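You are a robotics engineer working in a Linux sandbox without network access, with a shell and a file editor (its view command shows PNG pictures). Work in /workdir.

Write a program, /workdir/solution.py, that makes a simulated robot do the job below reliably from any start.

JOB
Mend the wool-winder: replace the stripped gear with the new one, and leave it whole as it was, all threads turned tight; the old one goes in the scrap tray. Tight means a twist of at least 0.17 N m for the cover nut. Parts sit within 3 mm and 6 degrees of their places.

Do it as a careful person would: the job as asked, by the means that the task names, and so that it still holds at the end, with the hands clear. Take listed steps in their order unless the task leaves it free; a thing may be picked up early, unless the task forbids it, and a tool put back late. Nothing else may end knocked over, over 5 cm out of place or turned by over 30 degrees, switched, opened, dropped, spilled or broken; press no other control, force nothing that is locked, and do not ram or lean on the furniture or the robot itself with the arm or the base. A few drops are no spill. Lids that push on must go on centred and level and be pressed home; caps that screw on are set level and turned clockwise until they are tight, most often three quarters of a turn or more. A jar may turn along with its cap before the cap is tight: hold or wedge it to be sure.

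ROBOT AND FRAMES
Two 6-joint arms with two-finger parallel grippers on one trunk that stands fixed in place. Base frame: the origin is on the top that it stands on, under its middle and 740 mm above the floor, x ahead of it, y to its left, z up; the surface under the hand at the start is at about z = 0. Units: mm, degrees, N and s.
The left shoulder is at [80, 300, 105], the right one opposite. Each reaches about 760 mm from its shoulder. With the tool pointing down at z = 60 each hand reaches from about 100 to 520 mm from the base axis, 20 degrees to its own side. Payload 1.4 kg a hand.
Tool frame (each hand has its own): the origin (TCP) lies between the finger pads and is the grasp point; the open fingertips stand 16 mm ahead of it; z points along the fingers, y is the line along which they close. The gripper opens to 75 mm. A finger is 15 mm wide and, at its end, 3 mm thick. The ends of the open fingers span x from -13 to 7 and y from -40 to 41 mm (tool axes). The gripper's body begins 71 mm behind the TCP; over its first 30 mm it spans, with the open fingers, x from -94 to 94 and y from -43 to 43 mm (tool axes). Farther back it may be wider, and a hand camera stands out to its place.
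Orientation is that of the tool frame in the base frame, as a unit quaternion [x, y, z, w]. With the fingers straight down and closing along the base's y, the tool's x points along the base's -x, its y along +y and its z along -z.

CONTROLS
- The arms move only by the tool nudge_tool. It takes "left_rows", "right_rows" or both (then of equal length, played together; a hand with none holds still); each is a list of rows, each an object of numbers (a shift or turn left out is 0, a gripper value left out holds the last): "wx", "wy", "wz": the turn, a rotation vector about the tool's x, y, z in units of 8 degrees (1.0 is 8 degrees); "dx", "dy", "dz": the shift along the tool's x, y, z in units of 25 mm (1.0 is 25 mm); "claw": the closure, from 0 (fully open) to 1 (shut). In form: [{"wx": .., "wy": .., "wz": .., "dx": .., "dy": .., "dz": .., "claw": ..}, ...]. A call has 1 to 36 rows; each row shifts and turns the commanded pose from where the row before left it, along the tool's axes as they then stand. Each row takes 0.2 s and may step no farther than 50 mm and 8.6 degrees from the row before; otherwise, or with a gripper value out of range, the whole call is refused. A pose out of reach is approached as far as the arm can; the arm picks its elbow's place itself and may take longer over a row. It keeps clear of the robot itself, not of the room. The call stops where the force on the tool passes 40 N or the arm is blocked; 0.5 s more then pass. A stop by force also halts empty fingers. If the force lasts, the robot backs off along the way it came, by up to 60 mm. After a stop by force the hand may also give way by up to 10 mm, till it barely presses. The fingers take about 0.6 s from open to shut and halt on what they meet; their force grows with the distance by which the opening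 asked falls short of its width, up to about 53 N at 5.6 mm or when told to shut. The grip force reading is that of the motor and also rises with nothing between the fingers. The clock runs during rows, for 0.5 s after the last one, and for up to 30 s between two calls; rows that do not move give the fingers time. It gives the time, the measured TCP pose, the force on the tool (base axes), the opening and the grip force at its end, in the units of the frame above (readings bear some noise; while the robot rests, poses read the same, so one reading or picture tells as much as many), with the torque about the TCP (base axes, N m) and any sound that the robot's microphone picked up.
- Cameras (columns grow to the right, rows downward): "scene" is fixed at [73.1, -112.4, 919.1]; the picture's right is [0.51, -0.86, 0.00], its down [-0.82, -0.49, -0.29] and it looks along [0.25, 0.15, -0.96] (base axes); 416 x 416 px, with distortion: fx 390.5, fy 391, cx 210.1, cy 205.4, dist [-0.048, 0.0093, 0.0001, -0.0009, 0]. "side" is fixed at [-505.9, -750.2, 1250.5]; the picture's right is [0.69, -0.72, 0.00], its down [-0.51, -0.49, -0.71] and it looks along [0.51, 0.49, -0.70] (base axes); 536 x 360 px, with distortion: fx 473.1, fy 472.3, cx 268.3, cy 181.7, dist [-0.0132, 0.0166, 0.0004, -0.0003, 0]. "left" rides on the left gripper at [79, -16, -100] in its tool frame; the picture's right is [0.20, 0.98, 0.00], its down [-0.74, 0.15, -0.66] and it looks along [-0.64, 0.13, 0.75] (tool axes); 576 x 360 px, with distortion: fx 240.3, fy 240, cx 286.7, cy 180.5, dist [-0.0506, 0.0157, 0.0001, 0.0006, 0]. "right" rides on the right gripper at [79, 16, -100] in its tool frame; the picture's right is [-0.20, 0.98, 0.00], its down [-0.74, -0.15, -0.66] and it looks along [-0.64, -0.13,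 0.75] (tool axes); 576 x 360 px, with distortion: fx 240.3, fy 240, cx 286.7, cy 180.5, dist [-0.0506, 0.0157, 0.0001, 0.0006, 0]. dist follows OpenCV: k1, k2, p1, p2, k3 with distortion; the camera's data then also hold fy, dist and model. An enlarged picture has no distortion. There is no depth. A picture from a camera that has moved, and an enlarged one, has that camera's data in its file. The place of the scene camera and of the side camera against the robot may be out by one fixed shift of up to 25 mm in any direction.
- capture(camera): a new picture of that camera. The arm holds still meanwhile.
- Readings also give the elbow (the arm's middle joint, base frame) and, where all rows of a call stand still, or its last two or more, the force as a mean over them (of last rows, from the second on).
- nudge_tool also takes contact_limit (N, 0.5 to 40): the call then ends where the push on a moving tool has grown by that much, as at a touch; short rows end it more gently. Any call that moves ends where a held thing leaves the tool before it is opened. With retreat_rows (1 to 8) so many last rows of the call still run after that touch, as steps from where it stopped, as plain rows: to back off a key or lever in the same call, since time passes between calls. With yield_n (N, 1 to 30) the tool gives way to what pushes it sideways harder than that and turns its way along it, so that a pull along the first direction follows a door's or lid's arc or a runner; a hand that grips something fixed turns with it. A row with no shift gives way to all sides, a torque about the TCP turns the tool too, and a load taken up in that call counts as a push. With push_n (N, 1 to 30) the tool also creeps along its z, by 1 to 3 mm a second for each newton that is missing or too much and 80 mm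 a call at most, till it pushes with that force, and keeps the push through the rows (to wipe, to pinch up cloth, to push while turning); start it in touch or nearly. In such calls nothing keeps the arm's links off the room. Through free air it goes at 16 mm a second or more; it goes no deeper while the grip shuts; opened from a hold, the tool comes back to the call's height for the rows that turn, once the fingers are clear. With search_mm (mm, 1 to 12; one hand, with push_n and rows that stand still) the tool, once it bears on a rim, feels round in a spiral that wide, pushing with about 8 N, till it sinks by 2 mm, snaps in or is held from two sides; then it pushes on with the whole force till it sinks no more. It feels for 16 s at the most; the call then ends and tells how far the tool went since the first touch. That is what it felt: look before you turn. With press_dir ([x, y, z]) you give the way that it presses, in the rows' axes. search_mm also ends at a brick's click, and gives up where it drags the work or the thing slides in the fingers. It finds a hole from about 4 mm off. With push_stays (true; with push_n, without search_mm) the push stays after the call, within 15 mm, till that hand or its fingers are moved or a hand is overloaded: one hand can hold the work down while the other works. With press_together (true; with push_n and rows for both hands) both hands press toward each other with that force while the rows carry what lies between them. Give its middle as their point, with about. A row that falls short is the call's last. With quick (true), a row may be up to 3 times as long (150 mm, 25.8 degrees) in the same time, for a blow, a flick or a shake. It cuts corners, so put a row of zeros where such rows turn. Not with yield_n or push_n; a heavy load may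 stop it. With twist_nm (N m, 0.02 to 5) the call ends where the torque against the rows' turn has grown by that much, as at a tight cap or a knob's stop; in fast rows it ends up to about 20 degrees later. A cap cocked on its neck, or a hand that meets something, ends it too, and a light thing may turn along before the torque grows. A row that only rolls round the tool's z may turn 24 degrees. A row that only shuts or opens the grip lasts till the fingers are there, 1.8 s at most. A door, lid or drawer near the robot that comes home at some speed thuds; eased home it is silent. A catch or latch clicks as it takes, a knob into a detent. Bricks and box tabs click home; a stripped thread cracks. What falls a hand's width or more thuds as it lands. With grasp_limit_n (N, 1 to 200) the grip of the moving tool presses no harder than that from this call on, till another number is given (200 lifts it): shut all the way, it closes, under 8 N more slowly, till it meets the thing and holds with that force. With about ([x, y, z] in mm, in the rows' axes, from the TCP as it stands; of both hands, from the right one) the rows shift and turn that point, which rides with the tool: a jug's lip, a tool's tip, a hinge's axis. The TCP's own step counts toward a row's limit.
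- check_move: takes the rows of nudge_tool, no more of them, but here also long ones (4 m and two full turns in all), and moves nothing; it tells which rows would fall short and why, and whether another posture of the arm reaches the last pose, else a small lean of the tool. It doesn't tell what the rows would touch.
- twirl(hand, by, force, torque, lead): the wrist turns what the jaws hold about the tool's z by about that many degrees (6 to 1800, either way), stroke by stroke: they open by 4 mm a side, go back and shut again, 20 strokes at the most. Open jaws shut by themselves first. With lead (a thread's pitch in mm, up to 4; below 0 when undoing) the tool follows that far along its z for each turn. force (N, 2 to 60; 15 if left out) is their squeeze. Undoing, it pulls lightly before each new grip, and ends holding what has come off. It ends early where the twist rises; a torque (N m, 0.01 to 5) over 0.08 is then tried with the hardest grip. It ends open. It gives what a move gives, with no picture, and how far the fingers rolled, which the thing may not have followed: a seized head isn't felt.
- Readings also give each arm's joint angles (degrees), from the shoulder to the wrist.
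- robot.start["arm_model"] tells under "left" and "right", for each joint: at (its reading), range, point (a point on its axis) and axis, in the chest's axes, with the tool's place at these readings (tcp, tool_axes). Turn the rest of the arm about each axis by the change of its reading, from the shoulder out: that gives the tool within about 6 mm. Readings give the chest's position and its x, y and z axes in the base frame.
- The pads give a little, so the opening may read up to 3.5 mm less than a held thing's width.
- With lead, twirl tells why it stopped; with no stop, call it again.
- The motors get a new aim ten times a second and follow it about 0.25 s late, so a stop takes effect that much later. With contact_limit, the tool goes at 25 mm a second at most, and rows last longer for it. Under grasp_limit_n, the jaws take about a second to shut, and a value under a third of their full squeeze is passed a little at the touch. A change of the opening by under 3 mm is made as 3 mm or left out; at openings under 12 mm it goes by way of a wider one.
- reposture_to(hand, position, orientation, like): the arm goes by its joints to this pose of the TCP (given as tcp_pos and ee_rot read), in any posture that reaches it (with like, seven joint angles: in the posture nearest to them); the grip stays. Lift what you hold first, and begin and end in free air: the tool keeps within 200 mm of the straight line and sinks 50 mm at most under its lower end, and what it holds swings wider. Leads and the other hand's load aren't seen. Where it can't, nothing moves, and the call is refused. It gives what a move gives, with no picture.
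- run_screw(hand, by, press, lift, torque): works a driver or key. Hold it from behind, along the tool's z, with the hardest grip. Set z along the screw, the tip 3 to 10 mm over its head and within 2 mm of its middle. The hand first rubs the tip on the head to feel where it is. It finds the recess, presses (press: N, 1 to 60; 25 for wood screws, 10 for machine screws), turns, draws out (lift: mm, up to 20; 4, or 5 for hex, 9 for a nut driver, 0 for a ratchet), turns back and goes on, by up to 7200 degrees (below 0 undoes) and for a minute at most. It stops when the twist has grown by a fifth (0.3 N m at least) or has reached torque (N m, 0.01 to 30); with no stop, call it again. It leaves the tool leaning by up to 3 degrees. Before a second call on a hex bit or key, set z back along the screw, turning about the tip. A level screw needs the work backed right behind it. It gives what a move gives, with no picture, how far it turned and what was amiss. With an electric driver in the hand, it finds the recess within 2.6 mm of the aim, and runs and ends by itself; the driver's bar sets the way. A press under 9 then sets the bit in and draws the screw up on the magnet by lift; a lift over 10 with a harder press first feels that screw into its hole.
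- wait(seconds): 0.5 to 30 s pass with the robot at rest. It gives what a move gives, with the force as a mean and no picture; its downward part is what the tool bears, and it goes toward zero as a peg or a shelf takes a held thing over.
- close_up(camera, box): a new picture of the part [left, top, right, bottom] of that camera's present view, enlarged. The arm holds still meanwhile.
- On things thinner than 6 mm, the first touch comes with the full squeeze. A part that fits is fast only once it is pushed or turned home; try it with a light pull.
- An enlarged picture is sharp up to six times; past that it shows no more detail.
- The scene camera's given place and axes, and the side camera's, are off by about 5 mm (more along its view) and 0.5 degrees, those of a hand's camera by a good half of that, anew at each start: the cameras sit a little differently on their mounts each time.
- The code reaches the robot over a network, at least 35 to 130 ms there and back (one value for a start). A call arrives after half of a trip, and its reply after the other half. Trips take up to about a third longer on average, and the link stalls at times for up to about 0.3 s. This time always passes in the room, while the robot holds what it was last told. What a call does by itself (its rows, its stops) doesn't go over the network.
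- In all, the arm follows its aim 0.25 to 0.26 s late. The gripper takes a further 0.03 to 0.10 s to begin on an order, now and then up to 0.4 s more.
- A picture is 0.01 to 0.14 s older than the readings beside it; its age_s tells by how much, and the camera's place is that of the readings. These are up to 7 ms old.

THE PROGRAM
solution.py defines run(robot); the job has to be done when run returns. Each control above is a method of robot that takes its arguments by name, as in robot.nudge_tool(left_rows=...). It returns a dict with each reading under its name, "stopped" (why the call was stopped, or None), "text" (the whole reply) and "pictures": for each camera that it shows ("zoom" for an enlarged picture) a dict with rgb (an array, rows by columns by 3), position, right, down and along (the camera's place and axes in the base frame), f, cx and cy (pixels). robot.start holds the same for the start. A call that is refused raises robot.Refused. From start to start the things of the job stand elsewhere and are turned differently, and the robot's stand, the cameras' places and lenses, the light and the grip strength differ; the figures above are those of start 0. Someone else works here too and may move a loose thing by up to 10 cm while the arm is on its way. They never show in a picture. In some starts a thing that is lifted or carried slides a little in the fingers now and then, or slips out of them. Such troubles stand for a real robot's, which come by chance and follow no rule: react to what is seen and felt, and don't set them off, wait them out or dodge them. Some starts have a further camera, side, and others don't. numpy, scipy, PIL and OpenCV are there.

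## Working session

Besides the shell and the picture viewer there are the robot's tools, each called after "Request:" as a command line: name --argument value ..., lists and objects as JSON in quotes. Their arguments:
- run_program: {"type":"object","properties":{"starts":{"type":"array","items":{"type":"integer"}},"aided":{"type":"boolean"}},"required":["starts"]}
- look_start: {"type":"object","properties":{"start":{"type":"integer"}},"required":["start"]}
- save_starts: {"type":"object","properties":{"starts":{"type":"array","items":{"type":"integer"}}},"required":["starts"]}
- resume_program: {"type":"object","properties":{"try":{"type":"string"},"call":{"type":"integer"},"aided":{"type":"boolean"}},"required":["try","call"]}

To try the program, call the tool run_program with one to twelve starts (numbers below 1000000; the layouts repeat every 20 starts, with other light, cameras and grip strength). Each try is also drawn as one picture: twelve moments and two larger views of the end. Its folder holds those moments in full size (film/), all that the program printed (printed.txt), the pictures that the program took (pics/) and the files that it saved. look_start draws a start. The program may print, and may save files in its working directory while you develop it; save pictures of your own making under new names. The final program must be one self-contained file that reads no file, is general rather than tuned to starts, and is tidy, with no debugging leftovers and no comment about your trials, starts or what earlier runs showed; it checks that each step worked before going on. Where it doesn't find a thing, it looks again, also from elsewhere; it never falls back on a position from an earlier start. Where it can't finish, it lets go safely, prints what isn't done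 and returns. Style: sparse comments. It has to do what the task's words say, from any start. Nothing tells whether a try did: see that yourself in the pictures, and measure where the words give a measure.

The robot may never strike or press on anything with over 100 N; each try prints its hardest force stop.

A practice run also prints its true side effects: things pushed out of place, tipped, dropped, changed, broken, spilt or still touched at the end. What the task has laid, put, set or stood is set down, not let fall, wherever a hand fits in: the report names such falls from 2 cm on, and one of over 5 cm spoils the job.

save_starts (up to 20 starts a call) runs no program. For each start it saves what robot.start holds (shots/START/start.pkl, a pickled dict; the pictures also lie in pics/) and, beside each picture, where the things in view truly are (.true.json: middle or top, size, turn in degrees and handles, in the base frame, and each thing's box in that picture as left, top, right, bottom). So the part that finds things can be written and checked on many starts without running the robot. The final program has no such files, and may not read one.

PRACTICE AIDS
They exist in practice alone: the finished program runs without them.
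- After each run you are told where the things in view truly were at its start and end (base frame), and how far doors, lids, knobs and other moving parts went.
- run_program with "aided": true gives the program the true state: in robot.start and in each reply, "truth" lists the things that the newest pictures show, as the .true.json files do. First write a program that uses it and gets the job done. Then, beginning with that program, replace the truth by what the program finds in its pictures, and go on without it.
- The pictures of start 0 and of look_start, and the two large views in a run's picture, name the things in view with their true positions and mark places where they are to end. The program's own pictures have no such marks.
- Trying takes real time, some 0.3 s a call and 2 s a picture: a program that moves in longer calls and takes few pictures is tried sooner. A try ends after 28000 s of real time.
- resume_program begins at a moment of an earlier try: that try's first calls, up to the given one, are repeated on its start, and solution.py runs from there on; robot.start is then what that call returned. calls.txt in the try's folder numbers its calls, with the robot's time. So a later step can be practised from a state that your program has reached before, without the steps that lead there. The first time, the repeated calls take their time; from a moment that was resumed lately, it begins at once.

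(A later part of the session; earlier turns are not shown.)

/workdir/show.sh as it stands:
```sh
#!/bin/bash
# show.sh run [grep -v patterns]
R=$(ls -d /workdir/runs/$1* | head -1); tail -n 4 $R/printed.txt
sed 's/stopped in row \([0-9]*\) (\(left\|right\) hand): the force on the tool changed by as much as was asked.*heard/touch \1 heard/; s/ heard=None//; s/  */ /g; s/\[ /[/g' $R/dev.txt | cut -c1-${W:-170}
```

```bash
cd /workdir && cat src/i_job.py exp/e6.py exp/e8.py exp/harness.py
```

```text
# ---------------------------------------------------------------- the job

class Job(Handling):
    def survey(self):
        view = View(self.robot.capture(camera='scene')['pictures']['scene'])
        self.board, _ = search(view, view.T, MARKS['board'], BOARD_TOP, (300, 0), (100, 200), range(-102, -77, 4), 8)
        middle = self.board[:2, 3]
        winder, _ = search(view, view.T, MARKS['base'] + MARKS['winder'], 0, middle, (150, 370), range(-180, 180, 10), 12)
        self.tray.T, _ = search(view, view.T, MARKS['tray'], BOARD_TOP, middle, (190, 400), range(-180, 0, 12), 10)
        self.new.T, _ = search(view, view.T, MARKS['new gear'], BOARD_TOP, middle, (170, 400), [0], 5)
        self.belief.set_winder(winder)

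    def prepare(self):
        for arm in self.arms:
            self.rest(arm)
            arm.jaws(75)
            if not arm.find_fingertips():
                raise Setback('a camera does not show its fingertips')
        self.survey()
        surveyed = self.belief.winder()
        for arm, x, back, roll in ((self.left, -40, 40, 0), (self.left, -90, 40, 45), (self.left, 40, 40, -45),
                                   (self.right, 60, 110, 0), (self.right, 100, 70, -50)):
            self.make_way_for(arm)
            for T in self.viewpoints(arm, put(self.belief.winder(), (x, 0, 0)), back, 155, [roll]):
                self.travel(arm, T)
                if not self.sight_winder(arm, roll == 0) and roll == 0:
                    raise Setback('the winder is not to be seen')
        self.rest(self.right)
        shift = frame((self.belief.winder() - surveyed)[:3, 3])
        self.board, self.tray.T, self.new.T = shift @ self.board, shift @ self.tray.T, shift @ self.new.T

    def hold_poses(self, arm, spots, hands):
        """Poses in which the shut hand bears on the winder: (merit, room from the other hand, pose, tip)."""
        points = np.vstack([put(self.pose_of(part), part.skin) for part in self.parts] + [put(self.board, LEAFLET)])
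        others, found = np.vstack([put(T, hand_skin(75)) for T in hands]), []
        for (rank, spot), lean, swing, roll in product(enumerate(put(self.belief.winder(), spots)), range(20, 61, 10),
                                                       range(-60, 61, 20), range(-100, 101, 25)):
            R = turn((0, 0, arm.azimuth(spot) + swing)) @ turn((0, -lean, 0)) @ downward(spot, roll - swing)[:3, :3]
            tip = np.r_[np.clip(-30 * R[2, :2], (-4, -2.5), (5, 2.5)), 16]
            T = frame(spot - R @ tip, R)
            room = self.clearance(others, [T, raised(T, 20)], 0, most=50)
            ease = min(1, (room - 5) / 25)
            if ease > 0.2:
                ease = min(ease, (self.clearance(points, [raised(T, 12), raised(T, 30)], 0) - 3) / 5)
            if ease > 0.2:
                ease = min(ease, (min(arm.slack(T), arm.slack(raised(T, 30))) - 2) / 8)
            if ease > 0.2:
                found.append((ease * (1.2 - lean / 100 - abs(swing) / 1000 - rank / 6), room, T, tip))
        return sorted(found, key=lambda item: -item[0])

    def allowed_together(self, hold, grasp):
        """Whether the robot lets its hands come as near each other as that."""
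        closer = frame(4 * unit((grasp - hold)[:3, 3]) - (0, 0, 3)) @ hold
        right = self.right.rows(self.right.line(self.right.pose(), closer, 150, 40), split=False)
        left = self.left.rows([raised(grasp, -2)], split=False)
        still = [{'dz': 0.0}]
        reply = self.robot.check_move(left_rows=still * len(right) + left, right_rows=right + still)
        say('   check', len(right), reply['text'][:300].replace('\n', ' | '))
        return f'row {len(right)}' not in reply['text'] and f'row {len(right) + 1}' not in reply['text']

    def hold_down(self, spots, grasp):
        """The right hand presses the winder to the board; gives its pose and aim."""
        arm, winder, least = self.right, self.belief.winder(), 0
        arm.jaws(0, 20)
        for _, room, T, tip in self.hold_poses(arm, spots, [grasp, raised(grasp, 26)]):
            if room > least:
                say('   hold', room, brief(T), put(inv(winder) @ T, tip))
                if self.allowed_together(T, grasp):
                    break
                least = min(room + 2, 49)
        else:
            raise Setback('there is no room to hold the winder down')
        for height in (70, 25):
            self.travel(arm, arm.leaned(raised(self.belief.winder() @ inv(winder) @ T, height)))
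            self.sight_winder(arm)
        T = self.belief.winder() @ inv(winder) @ T
        arm.go(raised(T, 6))
        arm.settle(raised(T, 6), 0.8)
        if abs(arm.lower(T, 7)) > 5:
            raise Setback('the right hand has missed the winder')
        aim = T = arm.pose()
        for force in (8, 16, 24):
            aim = arm.bear(T, -force, aim, tip)
        return T, aim

    def pull_off(self, part, spots):
        arm, other, seated = self.left, self.right, self.pose_of(part)
        grasps = self.grasps(arm, part, [seated])
        grasp = min(grasps[:len(grasps) * 3 // 4 + 1], key=lambda G: put(G, hand_skin(75))[:, 0].max())
        arm.jaws(self.opening(part))
        self.travel(arm, arm.leaned(raised(seated @ grasp, self.standoff(part))))
        hold, hold_aim = self.hold_down(spots, seated @ grasp)
        self.seize(arm, part, grasp)
        aim = T = arm.pose()
        for force in range(4, 33, 4):
            aim = arm.bear(T, force, aim)
            if 'pop' in arm.heard or (arm.pose() - T)[2, 3] > 7:
                break
        arm.go(raised(T, 22), 4)
        tell(self, 'base', part.name)
        other.go(raised(hold, 25), aim=hold_aim)
        self.rest(other)
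        self.check_grip(arm)
        self.set_down(arm, self.parking(arm))

    def lift_off(self, part, shared=False):
        arm = self.left
        self.seize(arm, part, self.grasps(arm, part, [self.pose_of(part)])[0])
        T = arm.pose()
        if not arm.go(raised(T, part.peg + 6 - part.seat[2, 3]), 2, contact_limit=8):
            raise Setback(f'the {part.name} sticks')
        self.check_grip(arm)
        self.set_down(arm, self.parking(arm, shared))

    def scrap(self, part):
        arm = self.right
        self.pick_up(arm, part)
        for T in self.viewpoints(arm, self.tray.T[:3, 3], -10, 115, (0, 60, -60, 105, -105))[:2]:
            self.travel(arm, T)
            view = arm.look()[0]
            tray, score = search(view, arm.camera(), MARKS['tray'], BOARD_TOP, self.tray.T[:2, 3], (120, 120),
                                 yaw_of(self.tray.T) + np.arange(-30, 31, 10), 8, self.screens(arm, [self.tray]))
            say('   tray', '%.2f' % score, brief(tray), 'was', brief(self.tray.T))
            if score > 0.3:
                break
        else:
            raise Setback('the scrap tray is not to be seen')
        self.tray.T = tray
        places = [flat(*tray[:2, 3], BOARD_TOP + 4, yaw) for yaw in range(0, 360, 15)]
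        self.set_down(arm, self.easiest(arm, part, [(T, [T @ inv(part.T)]) for T in places])[0])

    def check_seat(self, arm, part):
        if not (self.sight_winder(arm) and self.sight(arm, part, (1.5, 1.5, 2, 1, 1, 4))):
            raise Setback(f'the {part.name} is not seen in its seat')
        say('   seat', untwist(inv(part.seat) @ part.T))
        tell(self, 'base', part.name)

    def lay_on(self, part):
        arm = self.left
        self.pick_up(arm, part, self.belief.winder() @ part.seat if part.period == 360 else None)
        seats = [part.seat @ flat(0, 0, 0, yaw) for yaw in range(0, 360, part.period)]
        T = self.slip_on(arm, self.easiest(arm, part, [(S, [self.belief.winder() @ S @ inv(part.T)]) for S in seats])[0])
        self.let_go(arm, 'winder')
        self.check_seat(arm, part)

    def press_on(self, part):
        arm = self.left
        self.pick_up(arm, part, self.belief.winder() @ part.seat)
        T = self.slip_on(arm, part.seat)
        aim = arm.pose()
        for force in (4, 8, 12, 16, 20, 24, 28):
            aim = arm.bear(raised(T, (arm.pose() - T)[2, 3]), -force, aim)
            say('      z', (arm.pose() - T)[2, 3])
        arm.go(T, 2, aim)
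        say('   eased', (arm.pose() - T)[:3, 3], arm.force)
        T = arm.pose()
        arm.go(T, 2, arm.bear(T, 5, T))
        self.let_go(arm, 'winder')
        self.check_seat(arm, part)

    def roll_range(self, arm, nut):
        """The widest span of yaws through which the open hand can roll at a nut."""
        points, best, run = self.obstacles(arm, [nut]), [], []
        p = put(self.belief.winder() @ nut.seat, (0, 0, nut.grip))
        for yaw in arm.azimuth(p) + np.arange(-120, 121, 4):
            pose = downward(p, yaw)
            free = self.clearance(points, [pose], nut.width + 10) > 4 and arm.slack(pose) > 6
            run = run + [yaw] if free else []
            best = max(best, run, key=len)
        return best[0], best[-1]

    @staticmethod
    def stroke(p, start, end, pitch=0.0, step=8.2):
        yaws = np.linspace(start, end, int(abs(end - start) / step) + 2)[1:]
        return [downward(p + (0, 0, pitch * (yaw - start) / 360), yaw) for yaw in yaws]


def park(job, arm):
    part = arm.held
    more = [(job.cover, job.free_places(job.cover, job.belief.winder()[:2, 3])[0])] if job.cover.holder == 'winder' else []
    place = job.parking(arm, part, inv(part.T), more); say('park', brief(place), [brief(m[1]) for m in more])
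    job.set_down(arm, place); tell(job, part.name.split()[-1]); say('  believed', brief(part.T))

def pull(job, part, spot):
    arm, other = job.left, job.right
    spot = put(job.belief.winder(), spot); P = job.pose_of(part); t = time.time()
    G = job.grasps(arm, part, [P]); grasp = min(G[:max(1, len(G) * 3 // 4)], key=lambda g: put(g, hand_skin(job.opening(part)))[:, 0].max())
    ease, H, tip = job.hold_pose(other, spot, [(raised(P @ grasp, dz), job.opening(part)) for dz in (0, 26)])
    say('hold', ease, brief(H), brief(P @ grasp), time.time() - t)
    arm.jaws(job.opening(part)); job.travel(arm, arm.leaned(raised(P @ grasp, 26)))
    H, aim = job.hold_down(other, H, tip)
    T = job.seize(arm, part, grasp, 40); T = arm.pose()
    job.hand_over(part, arm); last = T
    for k in range(1, 9):
        A = arm.bearing(T, np.array([0, 0, 4. * k])); arm.go(A, 1, aim=last); last = A
        say('  pull', 4 * k, (arm.pose() - T)[:3, 3], turn_of(arm.pose() @ inv(T)), arm.force, job.robot.last['right_force'], arm.width)
        if arm.heard or arm.pose()[2, 3] - T[2, 3] > 6: break
        record(arm, A)
    arm.go(raised(T, 22))
    tell(job, 'base', part.name.split()[-1])
    other.go(raised(H, 25), aim=aim); say('released', brief(other.pose()), brief(raised(H, 25)))
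    job.travel(other, other.leaned(frame((H[:3, 3] + (210, -490, 150)) / 2 * (1, 1, 0) + (0, 0, 130), H[:3, :3])))
    park(job, arm)

def unscrew(job, nut):
    arm = job.left; P = job.pose_of(nut); low, high = job.roll_range(arm, nut, raised(P, nut.grip)); say('range', low, high)
    T = job.seize(arm, nut, inv(P) @ downward(put(P, (0, 0, nut.grip)), low)); p = T[:3, 3].copy(); total = 0
    for k in range(60):
        t = time.time()
        arm.follow(job.stroke(p, low, high, (high - low) / 360), downward(p, low)); total += high - low; p[2] += (high - low) / 360; T = downward(p, high)
        say('stroke', k, 'turns %.2f' % (total / 360), (arm.pose() - T)[:3, 3], turn_of(arm.pose() @ inv(T)), arm.force, arm.torque, arm.width, '%.0f s' % (time.time() - t))
        if total > 2.5 * 360:
            A = arm.bearing(T, np.array([0, 0, 7.])); arm.go(A, 2, T); say('   try', (A - T)[:3, 3], (arm.pose() - T)[:3, 3], arm.force)
            tell(job, 'nut')
            if arm.force[2] > -3 and arm.pose()[2, 3] - T[2, 3] > 0.6 * (A - T)[2, 3]: break
            arm.go(T, 2, A)
        arm.jaws(nut.width + 10)
        arm.follow(job.stroke(p, high, low)); arm.settle(downward(p, low)); arm.jaws(0)
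    job.hand_over(nut, arm); nut.T = inv(downward((0, 0, nut.grip), 0))
    arm.go(raised(T, 25), 3, contact_limit=5); tell(job, 'nut', 'base'); checkpoint(job, 'nut in hand')
    arm.look([(put(job.belief.winder(), (nut.seat[0, 3], 0, 50)), 50)])
    park(job, arm)

def run(robot):
    job = Job(Logged(robot))
    for arm in job.arms: job.rest(arm); arm.find_fingertips()
    job.survey(); job.calibrate(); tell(job, 'base')
    checkpoint(job, 'calibrated')
    pull(job, job.cone, (112, -8, 19.7)); checkpoint(job, 'cone off')
    pull(job, job.wheel, (76, 0, 62.4)); job.rest(job.right); checkpoint(job, 'wheel off')
    for nut in job.nuts: unscrew(job, nut); checkpoint(job, 'nut off')

def screw_test(job, nut, limit):
    arm = job.left
    job.pick_up(arm, nut); low, high = job.roll_range(arm, nut); say('range', low, high)
    W = job.belief.winder(); seat = nut.seat @ flat(0, 0, 0, high - 4 - tool_yaw(W @ nut.seat @ inv(nut.T)))
    T = job.slip_on(arm, seat); checkpoint(job, 'nut on stud'); tell(job, 'nut')
    p = T[:3, 3].copy(); z0 = p[2]; p[2] = arm.pose()[2, 3]; start = tool_yaw(arm.pose()); total = 0
    aim = arm.bear(downward(p, start), -3, arm.pose()); p[2] = arm.pose()[2, 3]; say('z', p[2] - z0)
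    job.assign(nut, 'winder'); F = np.array([0, 0, -3.])
    for k in range(60):
        t = time.time(); push = total < 400
        poses = job.stroke(p, start, low, 1.0, 8.2 if total < 4.7 * 360 else 4)
        aims = [arm.bearing(P, F) for P in poses] if push else poses
        ok = arm.follow(aims, aim, twist_nm=0.12); now = low + wrap(tool_yaw(arm.pose()) - low - 100) + 100
        total += start - now; p[2] -= (start - now) / 360; T = downward(p, now)
        say('stroke', k, 'turns %.2f' % (total / 360), 'z %.1f' % (arm.pose()[2, 3] - z0), (arm.pose() - T)[:3, 3], turn_of(arm.pose() @ inv(T)), arm.force, arm.torque, arm.width, '%.0f s' % (time.time() - t))
        if not ok and now > low + 25:
            checkpoint(job, 'twist stop'); tell(job, 'nut', 'base'); aim = T = arm.pose(); peak = 0
            for j in range(1, 25):
                last, aim = aim, frame(T[:3, 3], turn((0, 0, -1. * j)) @ T[:3, :3]); arm.follow([aim], last); arm.nudge([{'dz': 0.}] * 2)
                say('   creep', j, 'turned %.2f' % wrap(tool_yaw(T) - tool_yaw(arm.pose())), arm.torque, arm.force, arm.width)
                if abs(arm.torque[2]) > limit or arm.heard: break
            tell(job, 'nut', 'base')
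            if abs(arm.torque[2]) > 0.2 or arm.heard: break
        if ok and push: arm.go(T, 2, aims[-1])
        arm.jaws(nut.width + 10)
        arm.follow(job.stroke(p, now, high)); arm.settle(downward(p, high), 0.8, 2)
        if k in (1, 4, 7, 12, 18, 24):
            job.sight_winder(arm); job.sight(arm, nut, (.3, .3, 3, .3, .3, 15)); say('   nut at', brief(nut.T)); tell(job, 'nut')
        arm.jaws(0, 40); start = high; aim = arm.pose()
        if total > 9 * 360: break
    arm.jaws(nut.width + 10); arm.go(raised(arm.pose(), 26)); job.check_seat(arm, nut)

def guide_test(job):
    arm = job.left; W = job.belief.winder; arm.jaws(32)
    for roll in (0, 80, -80):
        job.travel(arm, job.viewpoints(arm, put(W(), (122, 30, 0)), 0, 135, [roll])[0]); checkpoint(job, 'guide'); job.sight_winder(arm); arm.look([(put(W(), (122, 30.5, 88)), 35)], False)
    az = arm.azimuth(put(W(), (76, 0, 0))); a, b = az - 108, az + 108
    job.travel(arm, downward(put(W(), (76, 0, 44.4 + 30)), a)); job.sight_winder(arm); before = W()
    for grip in (26, 23, 20):
        p = put(W(), (76, 0, 44.4 + grip)); arm.go(downward(p, a), 3); arm.settle(downward(p, a))
        for c in np.linspace(a, b, 10)[1:]:
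            ok = arm.follow(job.stroke(p, tool_yaw(arm.pose()), c), twist_nm=0.1)
            say('  roll', grip, 'rel %.0f' % (c - yaw_of(W())), (arm.pose() - downward(p, c))[:3, 3], arm.force, arm.torque)
            if not ok: break
        tell(job, 'base'); a, b = b, a
        if not ok: break
    arm.go(raised(arm.pose(), 30), 5)

def run(robot):
    job = resumed(robot, '009_start0', 507); job.right.jaws(75); job.left.jaws(60); job.rest(job.left)
    stage(job, job.lift_off, job.cover)
    stage(job, job.lift_off, job.old, True)
    stage(job, job.scrap, job.old)
    stage(job, job.bring, job.new, job.left)
    stage(job, job.lay_on, job.new)
    stage(job, job.lay_on, job.cover)
    stage(job, guide_test, job)
    stage(job, screw_test, job, job.nuts[0], 0.5, tries=2)
    stage(job, job.press_on, job.wheel)
    stage(job, job.press_on, job.cone)

# ================= development harness (not part of the final program)
import pickle, time, sys, os, types
np.set_printoptions(precision=2, suppress=True, linewidth=200)
OUT = open('dev.txt', 'a') if not globals().get('OFFLINE') else sys.stdout
def say(*a):
    print(*a, file=OUT); OUT.flush()
class Logged:
    def __init__(s, robot, n=0):
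        s.r, s.n, s.log, s.truth, s.start, s.Refused, s.t = robot, n, [], {}, robot.start, robot.Refused, 0
        s.keep('start', {}, robot.start, 0)
    def keep(s, name, kw, rep, dt):
        for t in rep.get('truth') or []: s.truth[t['name']] = t
        r = dict(rep); s.t = r.get('time_s', s.t)
        r['pictures'] = {c: {k: v for k, v in p.items() if k != 'rgb'} for c, p in (rep.get('pictures') or {}).items()}
        with open('log.pkl', 'ab') as f: pickle.dump(dict(n=s.n, name=name, kw=kw, rep=r, dt=dt), f)
        s.last = rep
    def __getattr__(s, name):
        def call(**kw):
            t = time.time(); rep = getattr(s.r, name)(**kw); s.n += 1
            s.keep(name, kw, rep, time.time() - t)
            if name == 'nudge_tool' and 'out of reach' in rep['text']: say('      [%d] %s' % (s.n, rep['text'][rep['text'].find('out of reach') - 12:][:200].split(chr(10))[0]))
            if rep.get('stopped') or rep.get('heard'): say('      [%d] %s heard=%s' % (s.n, (rep.get('stopped') or '')[:110], rep.get('heard')))
            return rep
        return call
def _register():
    m = types.ModuleType('sol_dev'); sys.modules['sol_dev'] = m
    for k, v in list(globals().items()):
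        if isinstance(v, type) and v.__module__ in (__name__, 'sol_dev', 'builtins') and k[0].isupper() and v.__name__ == k:
            v.__module__ = 'sol_dev'; setattr(m, k, v)
def checkpoint(job, tag=''):
    _register()
    class P(pickle.Pickler):
        def persistent_id(s, o): return 'robot' if isinstance(o, Logged) else None
    with open('ck_%04d.pkl' % job.robot.n, 'wb') as f: P(f).dump(job)
    say('== checkpoint', job.robot.n, tag, 't=%.0f' % job.robot.t)
def restore(run, n, robot):
    _register()
    class U(pickle.Unpickler):
        def persistent_load(s, p): return robot
    return U(open('/workdir/runs/%s/ck_%04d.pkl' % (run, n), 'rb')).load()
def tell(job, *names, cam='left'):
    r = job.robot.capture(camera=cam)
    for t in r.get('truth') or []:
        if any(n in t['name'] for n in names): say('      truth', t['name'], t.get('centre'), t['yaw'], t.get('tilt'), t.get('foot_top_z'))
def brief(T): return '(%.1f %.1f %.1f yaw %.1f tilt %.1f)' % (*T[:3, 3], yaw_of(T @ downward((0, 0, 0), 0)) if T[2, 2] < 0 else yaw_of(T), min(tilt_of(T), 180 - tilt_of(T)))
def record(arm, aim):
    with open('stiff.pkl', 'ab') as f: pickle.dump((arm.name, arm.reading_for(aim, arm.q)[1], arm.q, arm.force, arm.torque), f)
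def resumed(robot, run, n):
    job = restore(run, n, Logged(robot, n))
    start = pickle.load(open('/workdir/shots/%d/start.pkl' % (int(run.split('start')[1].split('_')[0]) % 20), 'rb'))
    fresh = Job(types.SimpleNamespace(start=start))
    for k, v in vars(fresh).items():
        if not hasattr(job, k): setattr(job, k, v)
    if not hasattr(job.belief, 'play'): job.belief.play = fresh.belief.play
    for a, b in zip(job.arms, fresh.arms):
        for k, v in vars(b).items():
            if not hasattr(a, k): setattr(a, k, v)
    for a, b in zip(job.parts, fresh.parts):
        vars(a).update({k: v for k, v in vars(b).items() if k not in ('holder', 'T')})
        if run < '011' and a.holder == 'winder': a.T = a.seat
    return job
def keep_fit(job, arm, part, fit):
    if globals().get('OFFLINE'): return
    with open('fits.pkl', 'ab') as f:
        pickle.dump(dict(n=job.robot.n, name=part.name, holder=getattr(part.holder, 'name', part.holder), T=fit.T, guess=inv(arm.camera()) @ job.pose_of(part), views=len(fit.probes), camera=arm.camera(),
             tools=[(a.pose(), a.width) for a in job.arms], poses=[job.pose_of(p) for p in job.parts], index=job.parts.index(part), match=fit.match,
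             dots=[(p.view.project(put(fit.T, p.rows[:, :3])), p.weigh(fit.T, 0.3)[1]) for p in fit.probes]), f)

def stage(job, f, *a, tries=3):
    import traceback
    for k in range(tries):
        say('=====', f.__name__, *[getattr(x, 'name', '') for x in a], 'n', job.robot.n, 't %.0f' % job.robot.t, time.strftime('%H:%M:%S'))
        try:
            f(*a); checkpoint(job, f.__name__); return True
        except Setback as e:
            say('SETBACK', e); tell(job, ''); checkpoint(job, 'setback')
            for arm in job.arms:
                if arm.held and arm.width < arm.held.width - 5: job.assign(arm.held, None)
                if arm.held: arm.go(raised(arm.pose(), 20), 3); job.set_down(arm, job.parking(arm))
                else: arm.jaws(min(75, arm.width + 15)); arm.go(raised(arm.pose(), 25), 5)
    raise RuntimeError('gave up')
```

```bash
cd /workdir && cat exp/dbg.py; ls runs
```

```text
import pickle, glob, sys, time
from PIL import Image
for f in sorted(glob.glob('/workdir/src/[a-z]_*.py')): exec(compile(open(f).read(), f, 'exec'))
np.set_printoptions(precision=2, suppress=True, linewidth=170)
def show(fit, k=0, scale=2.0, crop=True):
    p = fit.probes[k]; v = p.view
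    im = cv2.resize(v.rgb, None, fx=scale, fy=scale, interpolation=cv2.INTER_CUBIC)
    uv = (v.project(put(fit.T, p.rows[:, :3])) + .5) * scale - .5
    t = p.weigh(fit.T, 0.3)[1]
    for q, w in zip(uv, t):
        cv2.circle(im, tuple(np.int32(q * 16)), 16, (255, 255, 0) if w > .5 else (255, 0, 255), -1, cv2.LINE_AA, 4)
    if crop:
        lo = np.maximum(uv.min(0) - 25, 0).astype(int); hi = (uv.max(0) + 25).astype(int)
        im = im[lo[1]:hi[1], lo[0]:hi[0]]
    return im
def wire(im, v, T, solid, scale, col=(0, 255, 255)):
    uv = (v.project(put(T, solid.points)) + .5) * scale - .5
    cv2.polylines(im, [cv2.convexHull(np.int32(uv * 16))], True, col, 1, cv2.LINE_AA, 4)
def sheet(ims, out='/workdir/pics/m.png', width=1900):
    x = y = h = 0; pos = []
    for im in ims:
        if x + im.shape[1] > width and x: x = 0; y += h; h = 0
        pos.append((x, y)); x += im.shape[1] + 2; h = max(h, im.shape[0] + 2)
    W = Image.new('RGB', (max(p[0] + im.shape[1] for p, im in zip(pos, ims)), y + h))
    for p, im in zip(pos, ims): W.paste(Image.fromarray(np.ascontiguousarray(im)), p)
    W.save(out)
def shots(run, h='left'):
    """groups of pictures at one hand pose: (index, reading, [views], truth)"""
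    L = pickle.load(open(f'/workdir/runs/{run}/log.pkl', 'rb')); out = []; last = None; fresh = True
    for i, l in enumerate(L):
        r = l['rep']
        if h + '_tcp_pos' in r: last = r; fresh = True
        if l['kw'].get('camera') == h:
            if fresh: out.append((i, last, [], r.get('truth'))); fresh = False
            out[-1][2].append(View(list(r['pictures'].values())[0]))
    return out
def tool_of(r, h='left'): return frame(r[h + '_tcp_pos'], Rotation.from_quat(r[h + '_ee_rot']).as_matrix())
OFFLINE = True
os_ = __import__('os')
exec(compile(open('/workdir/exp/harness.py').read(), 'harness', 'exec'))
def load_log(run):
    L = []
    with open(f'/workdir/runs/{run}/log.pkl', 'rb') as f:
        while True:
            try: L.append(pickle.load(f))
            except EOFError: break
    files = sorted(glob.glob(f'/workdir/runs/{run}/pics/*.png'), key=lambda f: int(f.split('/')[-1].split('_')[0]))
    todo = [l for l in L[1:] if l['rep']['pictures']]
    later = [f for f in files if not f.split('/')[-1].startswith('000_')]
    if not 0 <= len(later) - len(todo) <= 1: print('pictures', len(later), 'calls', len(todo))
    for l, f in zip(todo, later[-len(todo):] if len(later) > len(todo) else later): l['file'] = f
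    return L
def with_rgb(run, l):
    for c, p in l['rep'].get('pictures', {}).items():
        if 'rgb' not in p: p['rgb'] = np.array(Image.open(l.get('file') or '/workdir/runs/%s/pics/000_%s.png' % (run, c)).convert('RGB'))
    return l['rep']
class Replay:
    """gives the logged replies in order"""
    Refused = RuntimeError
    def __init__(s, run, n=0):
        s.run, s.L, s.n, s.t = run, {l['n']: l for l in load_log(run)}, n, 0
        s.start = with_rgb(run, s.L[0]) if 0 in s.L else None
    def __getattr__(s, name):
        def call(**kw):
            s.n += 1; l = s.L[s.n]; assert l['name'] == name, (s.n, l['name'], name)
            s.last = with_rgb(s.run, l); return s.last
        return call
def replay(run, n): return restore(run, n, Replay(run, n))
import json
def truths(s):
    def things(f):
        j = json.load(open(f)); return j if isinstance(j, list) else j['things']
    return {t['name']: t for f in sorted(glob.glob(f'/workdir/shots/{s}/pics/*.true.json')) for t in things(f) if 'centre' in t and t['centre'][2] > 0}
def true_job(s, robot=None):
    st = pickle.load(open(f'/workdir/shots/{s}/start.pkl', 'rb')); T = truths(s)
    job = Job(robot or types.SimpleNamespace(start=st)); P = lambda n, z: flat(*T[n]['centre'][:2], z, T[n]['yaw'])
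    job.belief.set_winder(P('winder base', 0)); job.board = P('project board', 6); job.tray.T = P('scrap tray', 6); job.new.T = P('new gear', 6)
    return job
def rectify(view, T, z, centre, half, scale=10, gain=1.0, circles=()):
    """top view of the plane z of the body whose pose in the camera is T"""
    n = int(2 * half * scale); g = (np.arange(n) + .5) / scale - half
    X, Y = np.meshgrid(centre[0] + g, centre[1] - g)
    uv = view.project(put(T, np.stack([X, Y, 0 * X + z], -1))).astype(np.float32)
    im = cv2.remap(view.rgb, uv[..., 0], uv[..., 1], cv2.INTER_CUBIC)
    im = (255 * (im / 255.) ** (1 / gain)).astype(np.uint8)
    for r in circles: cv2.circle(im, (n * 8 - 8, n * 8 - 8), int(r * scale * 16), (255, 0, 255), 1, cv2.LINE_AA, 4)
    return im
def sightings(run, ns, extra=None):
    """for checkpoints followed by sight_winder: (fit, views at that pose)"""
    out = []
    for n in ns:
        job = replay(run, n); arm = job.left; L = job.robot.L; views = []; k = n + 1
        while k in L and L[k]['name'] in ('capture', 'close_up'):
            views.append(View(list(with_rgb(run, L[k])['pictures'].values())[0])); k += 1
        arm.read = views[0].T @ inv(arm.mount)
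        out.append((job, views))
    return out
002_start0
003_start0
004_start0
005_start0
006_start0
007_start0
007_start11
007_start5
008_start0
008_start12
008_start19
009_start0
009_start12
009_start19
010_start0
011_start0
012_start0
```

View /workdir/start0/pics/000_scene.png

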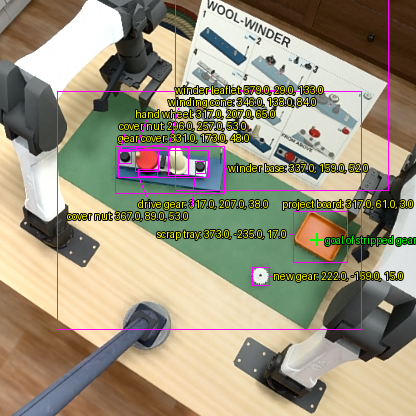

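```bash
cd /workdir && ./show.sh 012 | sed -n '/guide_test/,/press_on/p' | cut -c1-150 | head -190
```

```text
===== guide_test n 712 t 906 05:59:55
== checkpoint 714 guide t=915
 winder left 0.74 229 [0.12 -0.47 -0.33 0.33 -0.91 -0.19] play [0.3 -0.01 -0.04] (334.2 168.4 0.0 yaw -65.9 tilt 0.0)
== checkpoint 718 guide t=919
 winder left 0.73 1455 [-1.03 0.97 -0.41 0.18 0. 0.27] play [-0.14 -0.67 0.1 ] (334.0 168.3 0.0 yaw -65.8 tilt 0.0)
 [724] ]
== checkpoint 724 guide t=923
 winder left 0.73 553 [0.75 -1.22 0.37 0.24 -0.09 -0.08] play [0.51 0.75 -0.09] (334.0 168.5 0.0 yaw -65.9 tilt 0.0)
 winder left 0.73 1455 [-1.28 0.92 0.29 0.54 0.18 -0.06] play [-0.2 -0.89 -0.02] (334.5 168.2 0.0 yaw -65.9 tilt 0.0)
 roll 26 rel -51 [-0.63 -0.87 -0.1 ] [1. -0.9 0.6] [-0.02 0.05 -0.05]
 roll 26 rel -27 [-0.31 -0.84 0.24] [-0.2 0.8 0. ] [0.04 0.04 -0.05]
 roll 26 rel -3 [0.52 0.37 0.32] [0.2 0.6 0.5] [0.01 0.01 -0.01]
 roll 26 rel 21 [1.67 1.32 -0.54] [2.7 -1.1 0.5] [0. 0.02 0. ]
 roll 26 rel 45 [-1.08 0.15 -0.82] [1. -0.1 0.6] [-0.01 0.03 -0.04]
 roll 26 rel 69 [-0.58 -0.67 -0.1 ] [-2.2 0.4 -1.8] [0.02 0.02 -0.03]
 roll 26 rel 93 [-0.34 0.83 0.76] [-2. 0. -1.3] [0.01 -0.03 -0.01]
 roll 26 rel 117 [0.39 -0.03 0.13] [2.8 -0.4 0.2] [0.05 0.02 -0.05]
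 roll 26 rel 141 [-0.58 -0.41 -0.64] [2.2 -0.6 0.9] [0.01 -0.02 -0.03]
 truth winder base [337.0, 161.0, 52.0] -67.0 0 [6.0, 97.0]
 roll 23 rel 117 [-0.26 -0.03 0.35] [0. 1.4 -0.7] [0.01 -0.01 0.03]
 roll 23 rel 93 [1.04 0.87 -0.12] [-1.5 1. -0.9] [-0.02 -0.03 0.01]
 roll 23 rel 69 [-1.16 -0.38 0.08] [-2.4 0.5 -1. ] [0.01 -0.01 0.02]
 [757] stopped in row 3 (left hand): the torque grew by the amount asked; the commanded pose is now the measured one
 roll 23 rel 45 [-1.65 3.02 0.68] [1.5 -1.2 2.1] [0.02 -0.01 -0.04]
 truth winder base [337.0, 161.0, 52.0] -67.0 0 [6.0, 97.0]
== checkpoint 759 guide_test t=957
===== screw_test cover nut n 759 t 957 06:01:26
 spot cover nut 16 0.71 (410.3 265.3 6.0 yaw 111.3 tilt 0.0) was (409.0 267.3 6.0 yaw 111.3 tilt 0.0)
 sight 763 cover nut 0.75 120 [0.36 2.11 -0.1 0.29 -0.32 -2.69] (408.2 264.9 5.9 yaw 108.6 tilt 0.4)
 sight 766 cover nut 0.76 196 [-0.82 -0.03 -0.23 0.01 -0.21 -0.1 ] (408.5 264.1 5.7 yaw 108.5 tilt 0.6)
 at grasp [-0.18 0.29 -0.68 -0.23 0.02 0.03] [0.6 0. 0.8]
 gripped [0.49 0.48 -0.89 0.02 0.11 -0.06] [0.05 0.02 0.12] 23.9
 sight 775 cover nut 0.80 105 [1.28 -0.59 0.72 0.04 0.47 0.91] (407.9 265.5 21.2 yaw 109.3 tilt 0.3)
range -128.5773924568265 111.42260754317353
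 winder left 0.77 425 [-0.77 0.53 -0.97 -0.07 0.35 0.08] play [-0.23 -0.47 0.35] (334.5 168.3 0.0 yaw -66.0 tilt 0.0)
 sight 781 cover nut 0.85 107 [0.03 0.04 0.3 0.11 0.63 -0.35] (291.4 265.1 69.6 yaw -62.0 tilt 0.7)
 offer 68.4 [0.13 0.08 1.18 0.08 0.7 -0.12]
 winder left 0.76 416 [-0.11 0.12 -0.38 -0.05 0.21 0.06] play [-0.1 -0.07 0.18] (334.5 168.3 0.0 yaw -66.0 tilt 0.0)
 sight 786 cover nut 0.85 106 [-0. 0.02 0.15 0.01 0.56 -0.27] (291.1 265.5 56.6 yaw -62.2 tilt 0.6)
 offer 57.0 [-0.42 -0.01 -0.36 0.11 0.59 -0.29]
 [787] touch 7
 lower [0.32 -0.75 7.13] [0.3 0.11 -0.42] [0.1 -0.2 0.4] True
 [788] touch 3
 lower [0.32 -0.75 7.13] [0.3 0.11 -0.42] [-0.4 -0.5 -0.4] True
== checkpoint 788 nut on stud t=990
 truth cover nut [295.0, 258.0, 59.0] -116.0 0 [50.0, 68.0]
 truth cover nut [421.0, 197.0, 15.0] -60.0 0 [6.0, 24.0]
 bear left -3 [0.15 -0.7 -0.42] [-0.77 -0.52 -0.01] [-0.7 0.7 3.9] 23.9
z 6.713005614416673
stroke 0 turns 0.65 z 5.9 [-0.34 -1.12 -0.15] [-0.73 -0.08 -0. ] [2. -1.7 3.4] [0.09 0.19 0.01] 23.6 49 s
stroke 1 turns 1.32 z 4.8 [-0.68 -2.22 -0.55] [-0.52 0.53 -0. ] [-0.9 -1.4 4.8] [-0.13 -0.18 0.06] 23.6 36 s
 winder left 0.75 544 [1.09 0.21 0.23 -0.12 0.58 -0.41] play [-0.47 0.71 -0.07] (334.6 168.2 0.0 yaw -66.0 tilt 0.0)
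 sight 804 cover nut 0.82 194 [-0.49 0.05 -0.65 -0.09 0.02 -5.62] (291.3 265.2 50.5 yaw -67.9 tilt 0.9)
 nut at (-106.2 -0.1 50.5 yaw -2.0 tilt 0.9)
 truth cover nut [295.0, 258.0, 58.0] 129.0 0 [49.0, 67.0]
 truth cover nut [421.0, 197.0, 15.0] -60.0 0 [6.0, 24.0]
stroke 2 turns 1.99 z 4.5 [-1.24 -1.68 -0.24] [-0.22 0.14 -0. ] [3. 1.4 -0.5] [-0.03 0.22 0.05] 23.9 46 s
stroke 3 turns 2.65 z 4.1 [-0.62 -1.26 0.07] [0.14 0.19 -0. ] [1.5 0.4 0. ] [-0.09 0.01 0.01] 23.6 40 s
stroke 4 turns 3.32 z 3.2 [-0.17 -0.28 -0.19] [-0.02 0.26 -0. ] [0.2 -0.7 4.9] [-0.15 0.05 0.05] 23.6 35 s
 winder tries ['0.61', '0.62', '0.07'] 537
 winder left 0.62 537 [1.43 0.38 -0.07 -0.06 1.02 -0.29] play [-0.73 0.97 0.18] (334.8 168.1 0.0 yaw -66.0 tilt 0.0)
 sight 822 cover nut 0.82 194 [-0.35 -0.14 -1.94 -0.08 0.01 2.66] (291.2 265.4 48.5 yaw -65.3 tilt 0.9)
 nut at (-106.6 -0.2 48.5 yaw 0.7 tilt 0.9)
 truth cover nut [295.0, 259.0, 56.0] 130.0 0 [47.0, 65.0]
 truth cover nut [421.0, 197.0, 15.0] -60.0 0 [6.0, 24.0]
stroke 5 turns 3.98 z 2.7 [-0.63 -0.87 -0.02] [0.06 0.29 -0. ] [2.6 -1.2 0.8] [-0.06 0.04 0.03] 23.9 32 s
stroke 6 turns 4.65 z 2.1 [-0.45 -0.18 0.06] [0.27 0.14 0. ] [0.1 -0.8 0.7] [-0.07 -0.2 0.05] 23.6 77 s
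stroke 7 turns 5.31 z 1.0 [-0.08 0.73 -0.4 ] [-0.04 -0. -0. ] [-1.3 -0.3 -0.3] [-0.02 -0.18 0.04] 23.9 52 s
 winder tries ['0.57', '0.57', '0.08'] 541
 winder left 0.57 541 [2.05 0.29 -0.54 -0.29 -0.41 -0.17] play [-0.87 1.29 0.27] (335.0 167.9 0.0 yaw -66.0 tilt 0.0)
 sight 841 cover nut 0.86 196 [-0.53 0.18 -1.55 0.27 0.06 -0.14] (291.4 265.8 47.0 yaw -65.4 tilt 1.0)
 nut at (-107.2 -0.1 47.0 yaw 0.6 tilt 1.0)
 truth cover nut [295.0, 259.0, 54.0] 133.0 0 [45.0, 63.0]
 truth cover nut [421.0, 197.0, 15.0] -60.0 0 [6.0, 24.0]
stroke 8 turns 5.97 z 0.5 [-0.59 0.49 -0.28] [0.2 0.3 0. ] [-3.3 0.8 3. ] [-0.09 -0.26 0.08] 23.9 81 s
 [850] stopped in row 4 (left hand): the torque grew by the amount asked; the commanded pose is now the measured one
stroke 9 turns 6.00 z 1.4 [0.05 0.22 0.67] [0.22 -0.08 0. ] [1.2 0.4 0.4] [0.02 -0.14 0.02] 23.6 12 s
== checkpoint 850 twist stop t=1159
 truth winder base [337.0, 161.0, 52.0] -67.0 0 [6.0, 97.0]
 truth cover nut [295.0, 259.0, 53.0] -114.0 0 [44.0, 62.0]
 truth cover nut [421.0, 197.0, 15.0] -60.0 0 [6.0, 24.0]
 creep 1 turned 0.07 [0.03 0.04 0.05] [-0.49 -0.07 -0.3 ] 23.6
 creep 2 turned 0.81 [0.02 -0.07 0.08] [-1.16 -0.01 0.03] 23.6
 creep 3 turned 1.54 [0.1 0.03 0.08] [-0.15 -0.03 0.32] 23.6
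 creep 4 turned 2.44 [-0.04 -0.01 0.09] [-1.19 -0.34 -0.04] 23.6
 creep 5 turned 3.66 [0.07 0.1 0.12] [-1. -0.16 -0.11] 23.6
 creep 6 turned 4.07 [0.04 0.11 0.16] [0.32 -0.03 0.06] 23.6
 creep 7 turned 5.28 [0.02 -0.01 0.12] [-1.19 -0.45 -0.09] 23.6
 creep 8 turned 6.26 [0.04 0.13 0.17] [1.24 -0.49 0.31] 23.6
 creep 9 turned 6.99 [0.04 0.1 0.2 ] [-0.38 -0.38 0.17] 23.6
 creep 10 turned 8.12 [0.01 0.18 0.19] [0.45 -0.51 0.02] 23.6
 creep 11 turned 8.77 [0.05 0.14 0.24] [-0.51 -0.45 0. ] 23.6
 creep 12 turned 10.15 [0.07 0.06 0.19] [0.58 0.07 0.67] 23.6
 creep 13 turned 10.64 [-0.08 0.07 0.28] [0. -0.16 0.12] 23.6
 creep 14 turned 11.45 [-0.02 0.05 0.26] [-0.55 -0.27 -0.26] 23.6
 creep 15 turned 12.26 [0.03 0.03 0.31] [-0.72 0.35 0.71] 23.6
 creep 16 turned 13.39 [-0.05 0. 0.35] [-1.1 0.48 -0.1 ] 23.6
 creep 17 turned 14.53 [0.08 0.22 0.26] [1.26 -0.65 0.13] 23.6
 creep 18 turned 15.09 [-0.07 0.16 0.33] [-0.48 -1.27 0.14] 23.6
 creep 19 turned 16.23 [0.06 0.17 0.3 ] [-0.08 -1.31 0.27] 23.6
 creep 20 turned 17.36 [-0.08 0.16 0.34] [-0.94 -1.43 -0.12] 23.6
 creep 21 turned 18.09 [-0.13 -0.09 0.38] [-0.89 -1.07 0.27] 23.6
 creep 22 turned 19.39 [0.03 0.05 0.33] [0.59 -0.09 0.24] 23.6
 creep 23 turned 19.96 [0.09 0.02 0.26] [-0.97 0.43 -0.13] 23.6
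 creep 24 turned 21.11 [-0.08 -0.06 0.38] [-0.76 -0.67 0.05] 23.6
 truth winder base [337.0, 161.0, 52.0] -67.0 0 [6.0, 97.0]
 truth cover nut [296.0, 259.0, 53.0] -130.0 0 [44.0, 62.0]
 truth cover nut [421.0, 197.0, 15.0] -60.0 0 [6.0, 24.0]
 winder tries ['0.57', '0.58', '0.58'] 534
 winder left 0.58 534 [0.67 0.52 0.3 0.65 1.88 0.35] play [-0.01 0.01 -0.05] (335.6 167.6 0.0 yaw -66.1 tilt 0.0)
 sight 905 cover nut 0.87 196 [0.18 -0.21 -1.28 -0.09 -0.94 -7.62] (292.1 265.3 45.7 yaw -73.2 tilt 0.1)
 seat [-0.91 -0.26 1.29 0.07 0.06 -7.06]
 truth winder base [337.0, 161.0, 52.0] -67.0 0 [6.0, 97.0]
 truth cover nut [296.0, 259.0, 53.0] -130.0 0 [44.0, 62.0]
 truth cover nut [421.0, 197.0, 15.0] -60.0 0 [6.0, 24.0]
== checkpoint 906 screw_test t=1204
===== press_on hand wheel n 906 t 1204 06:19:57
```

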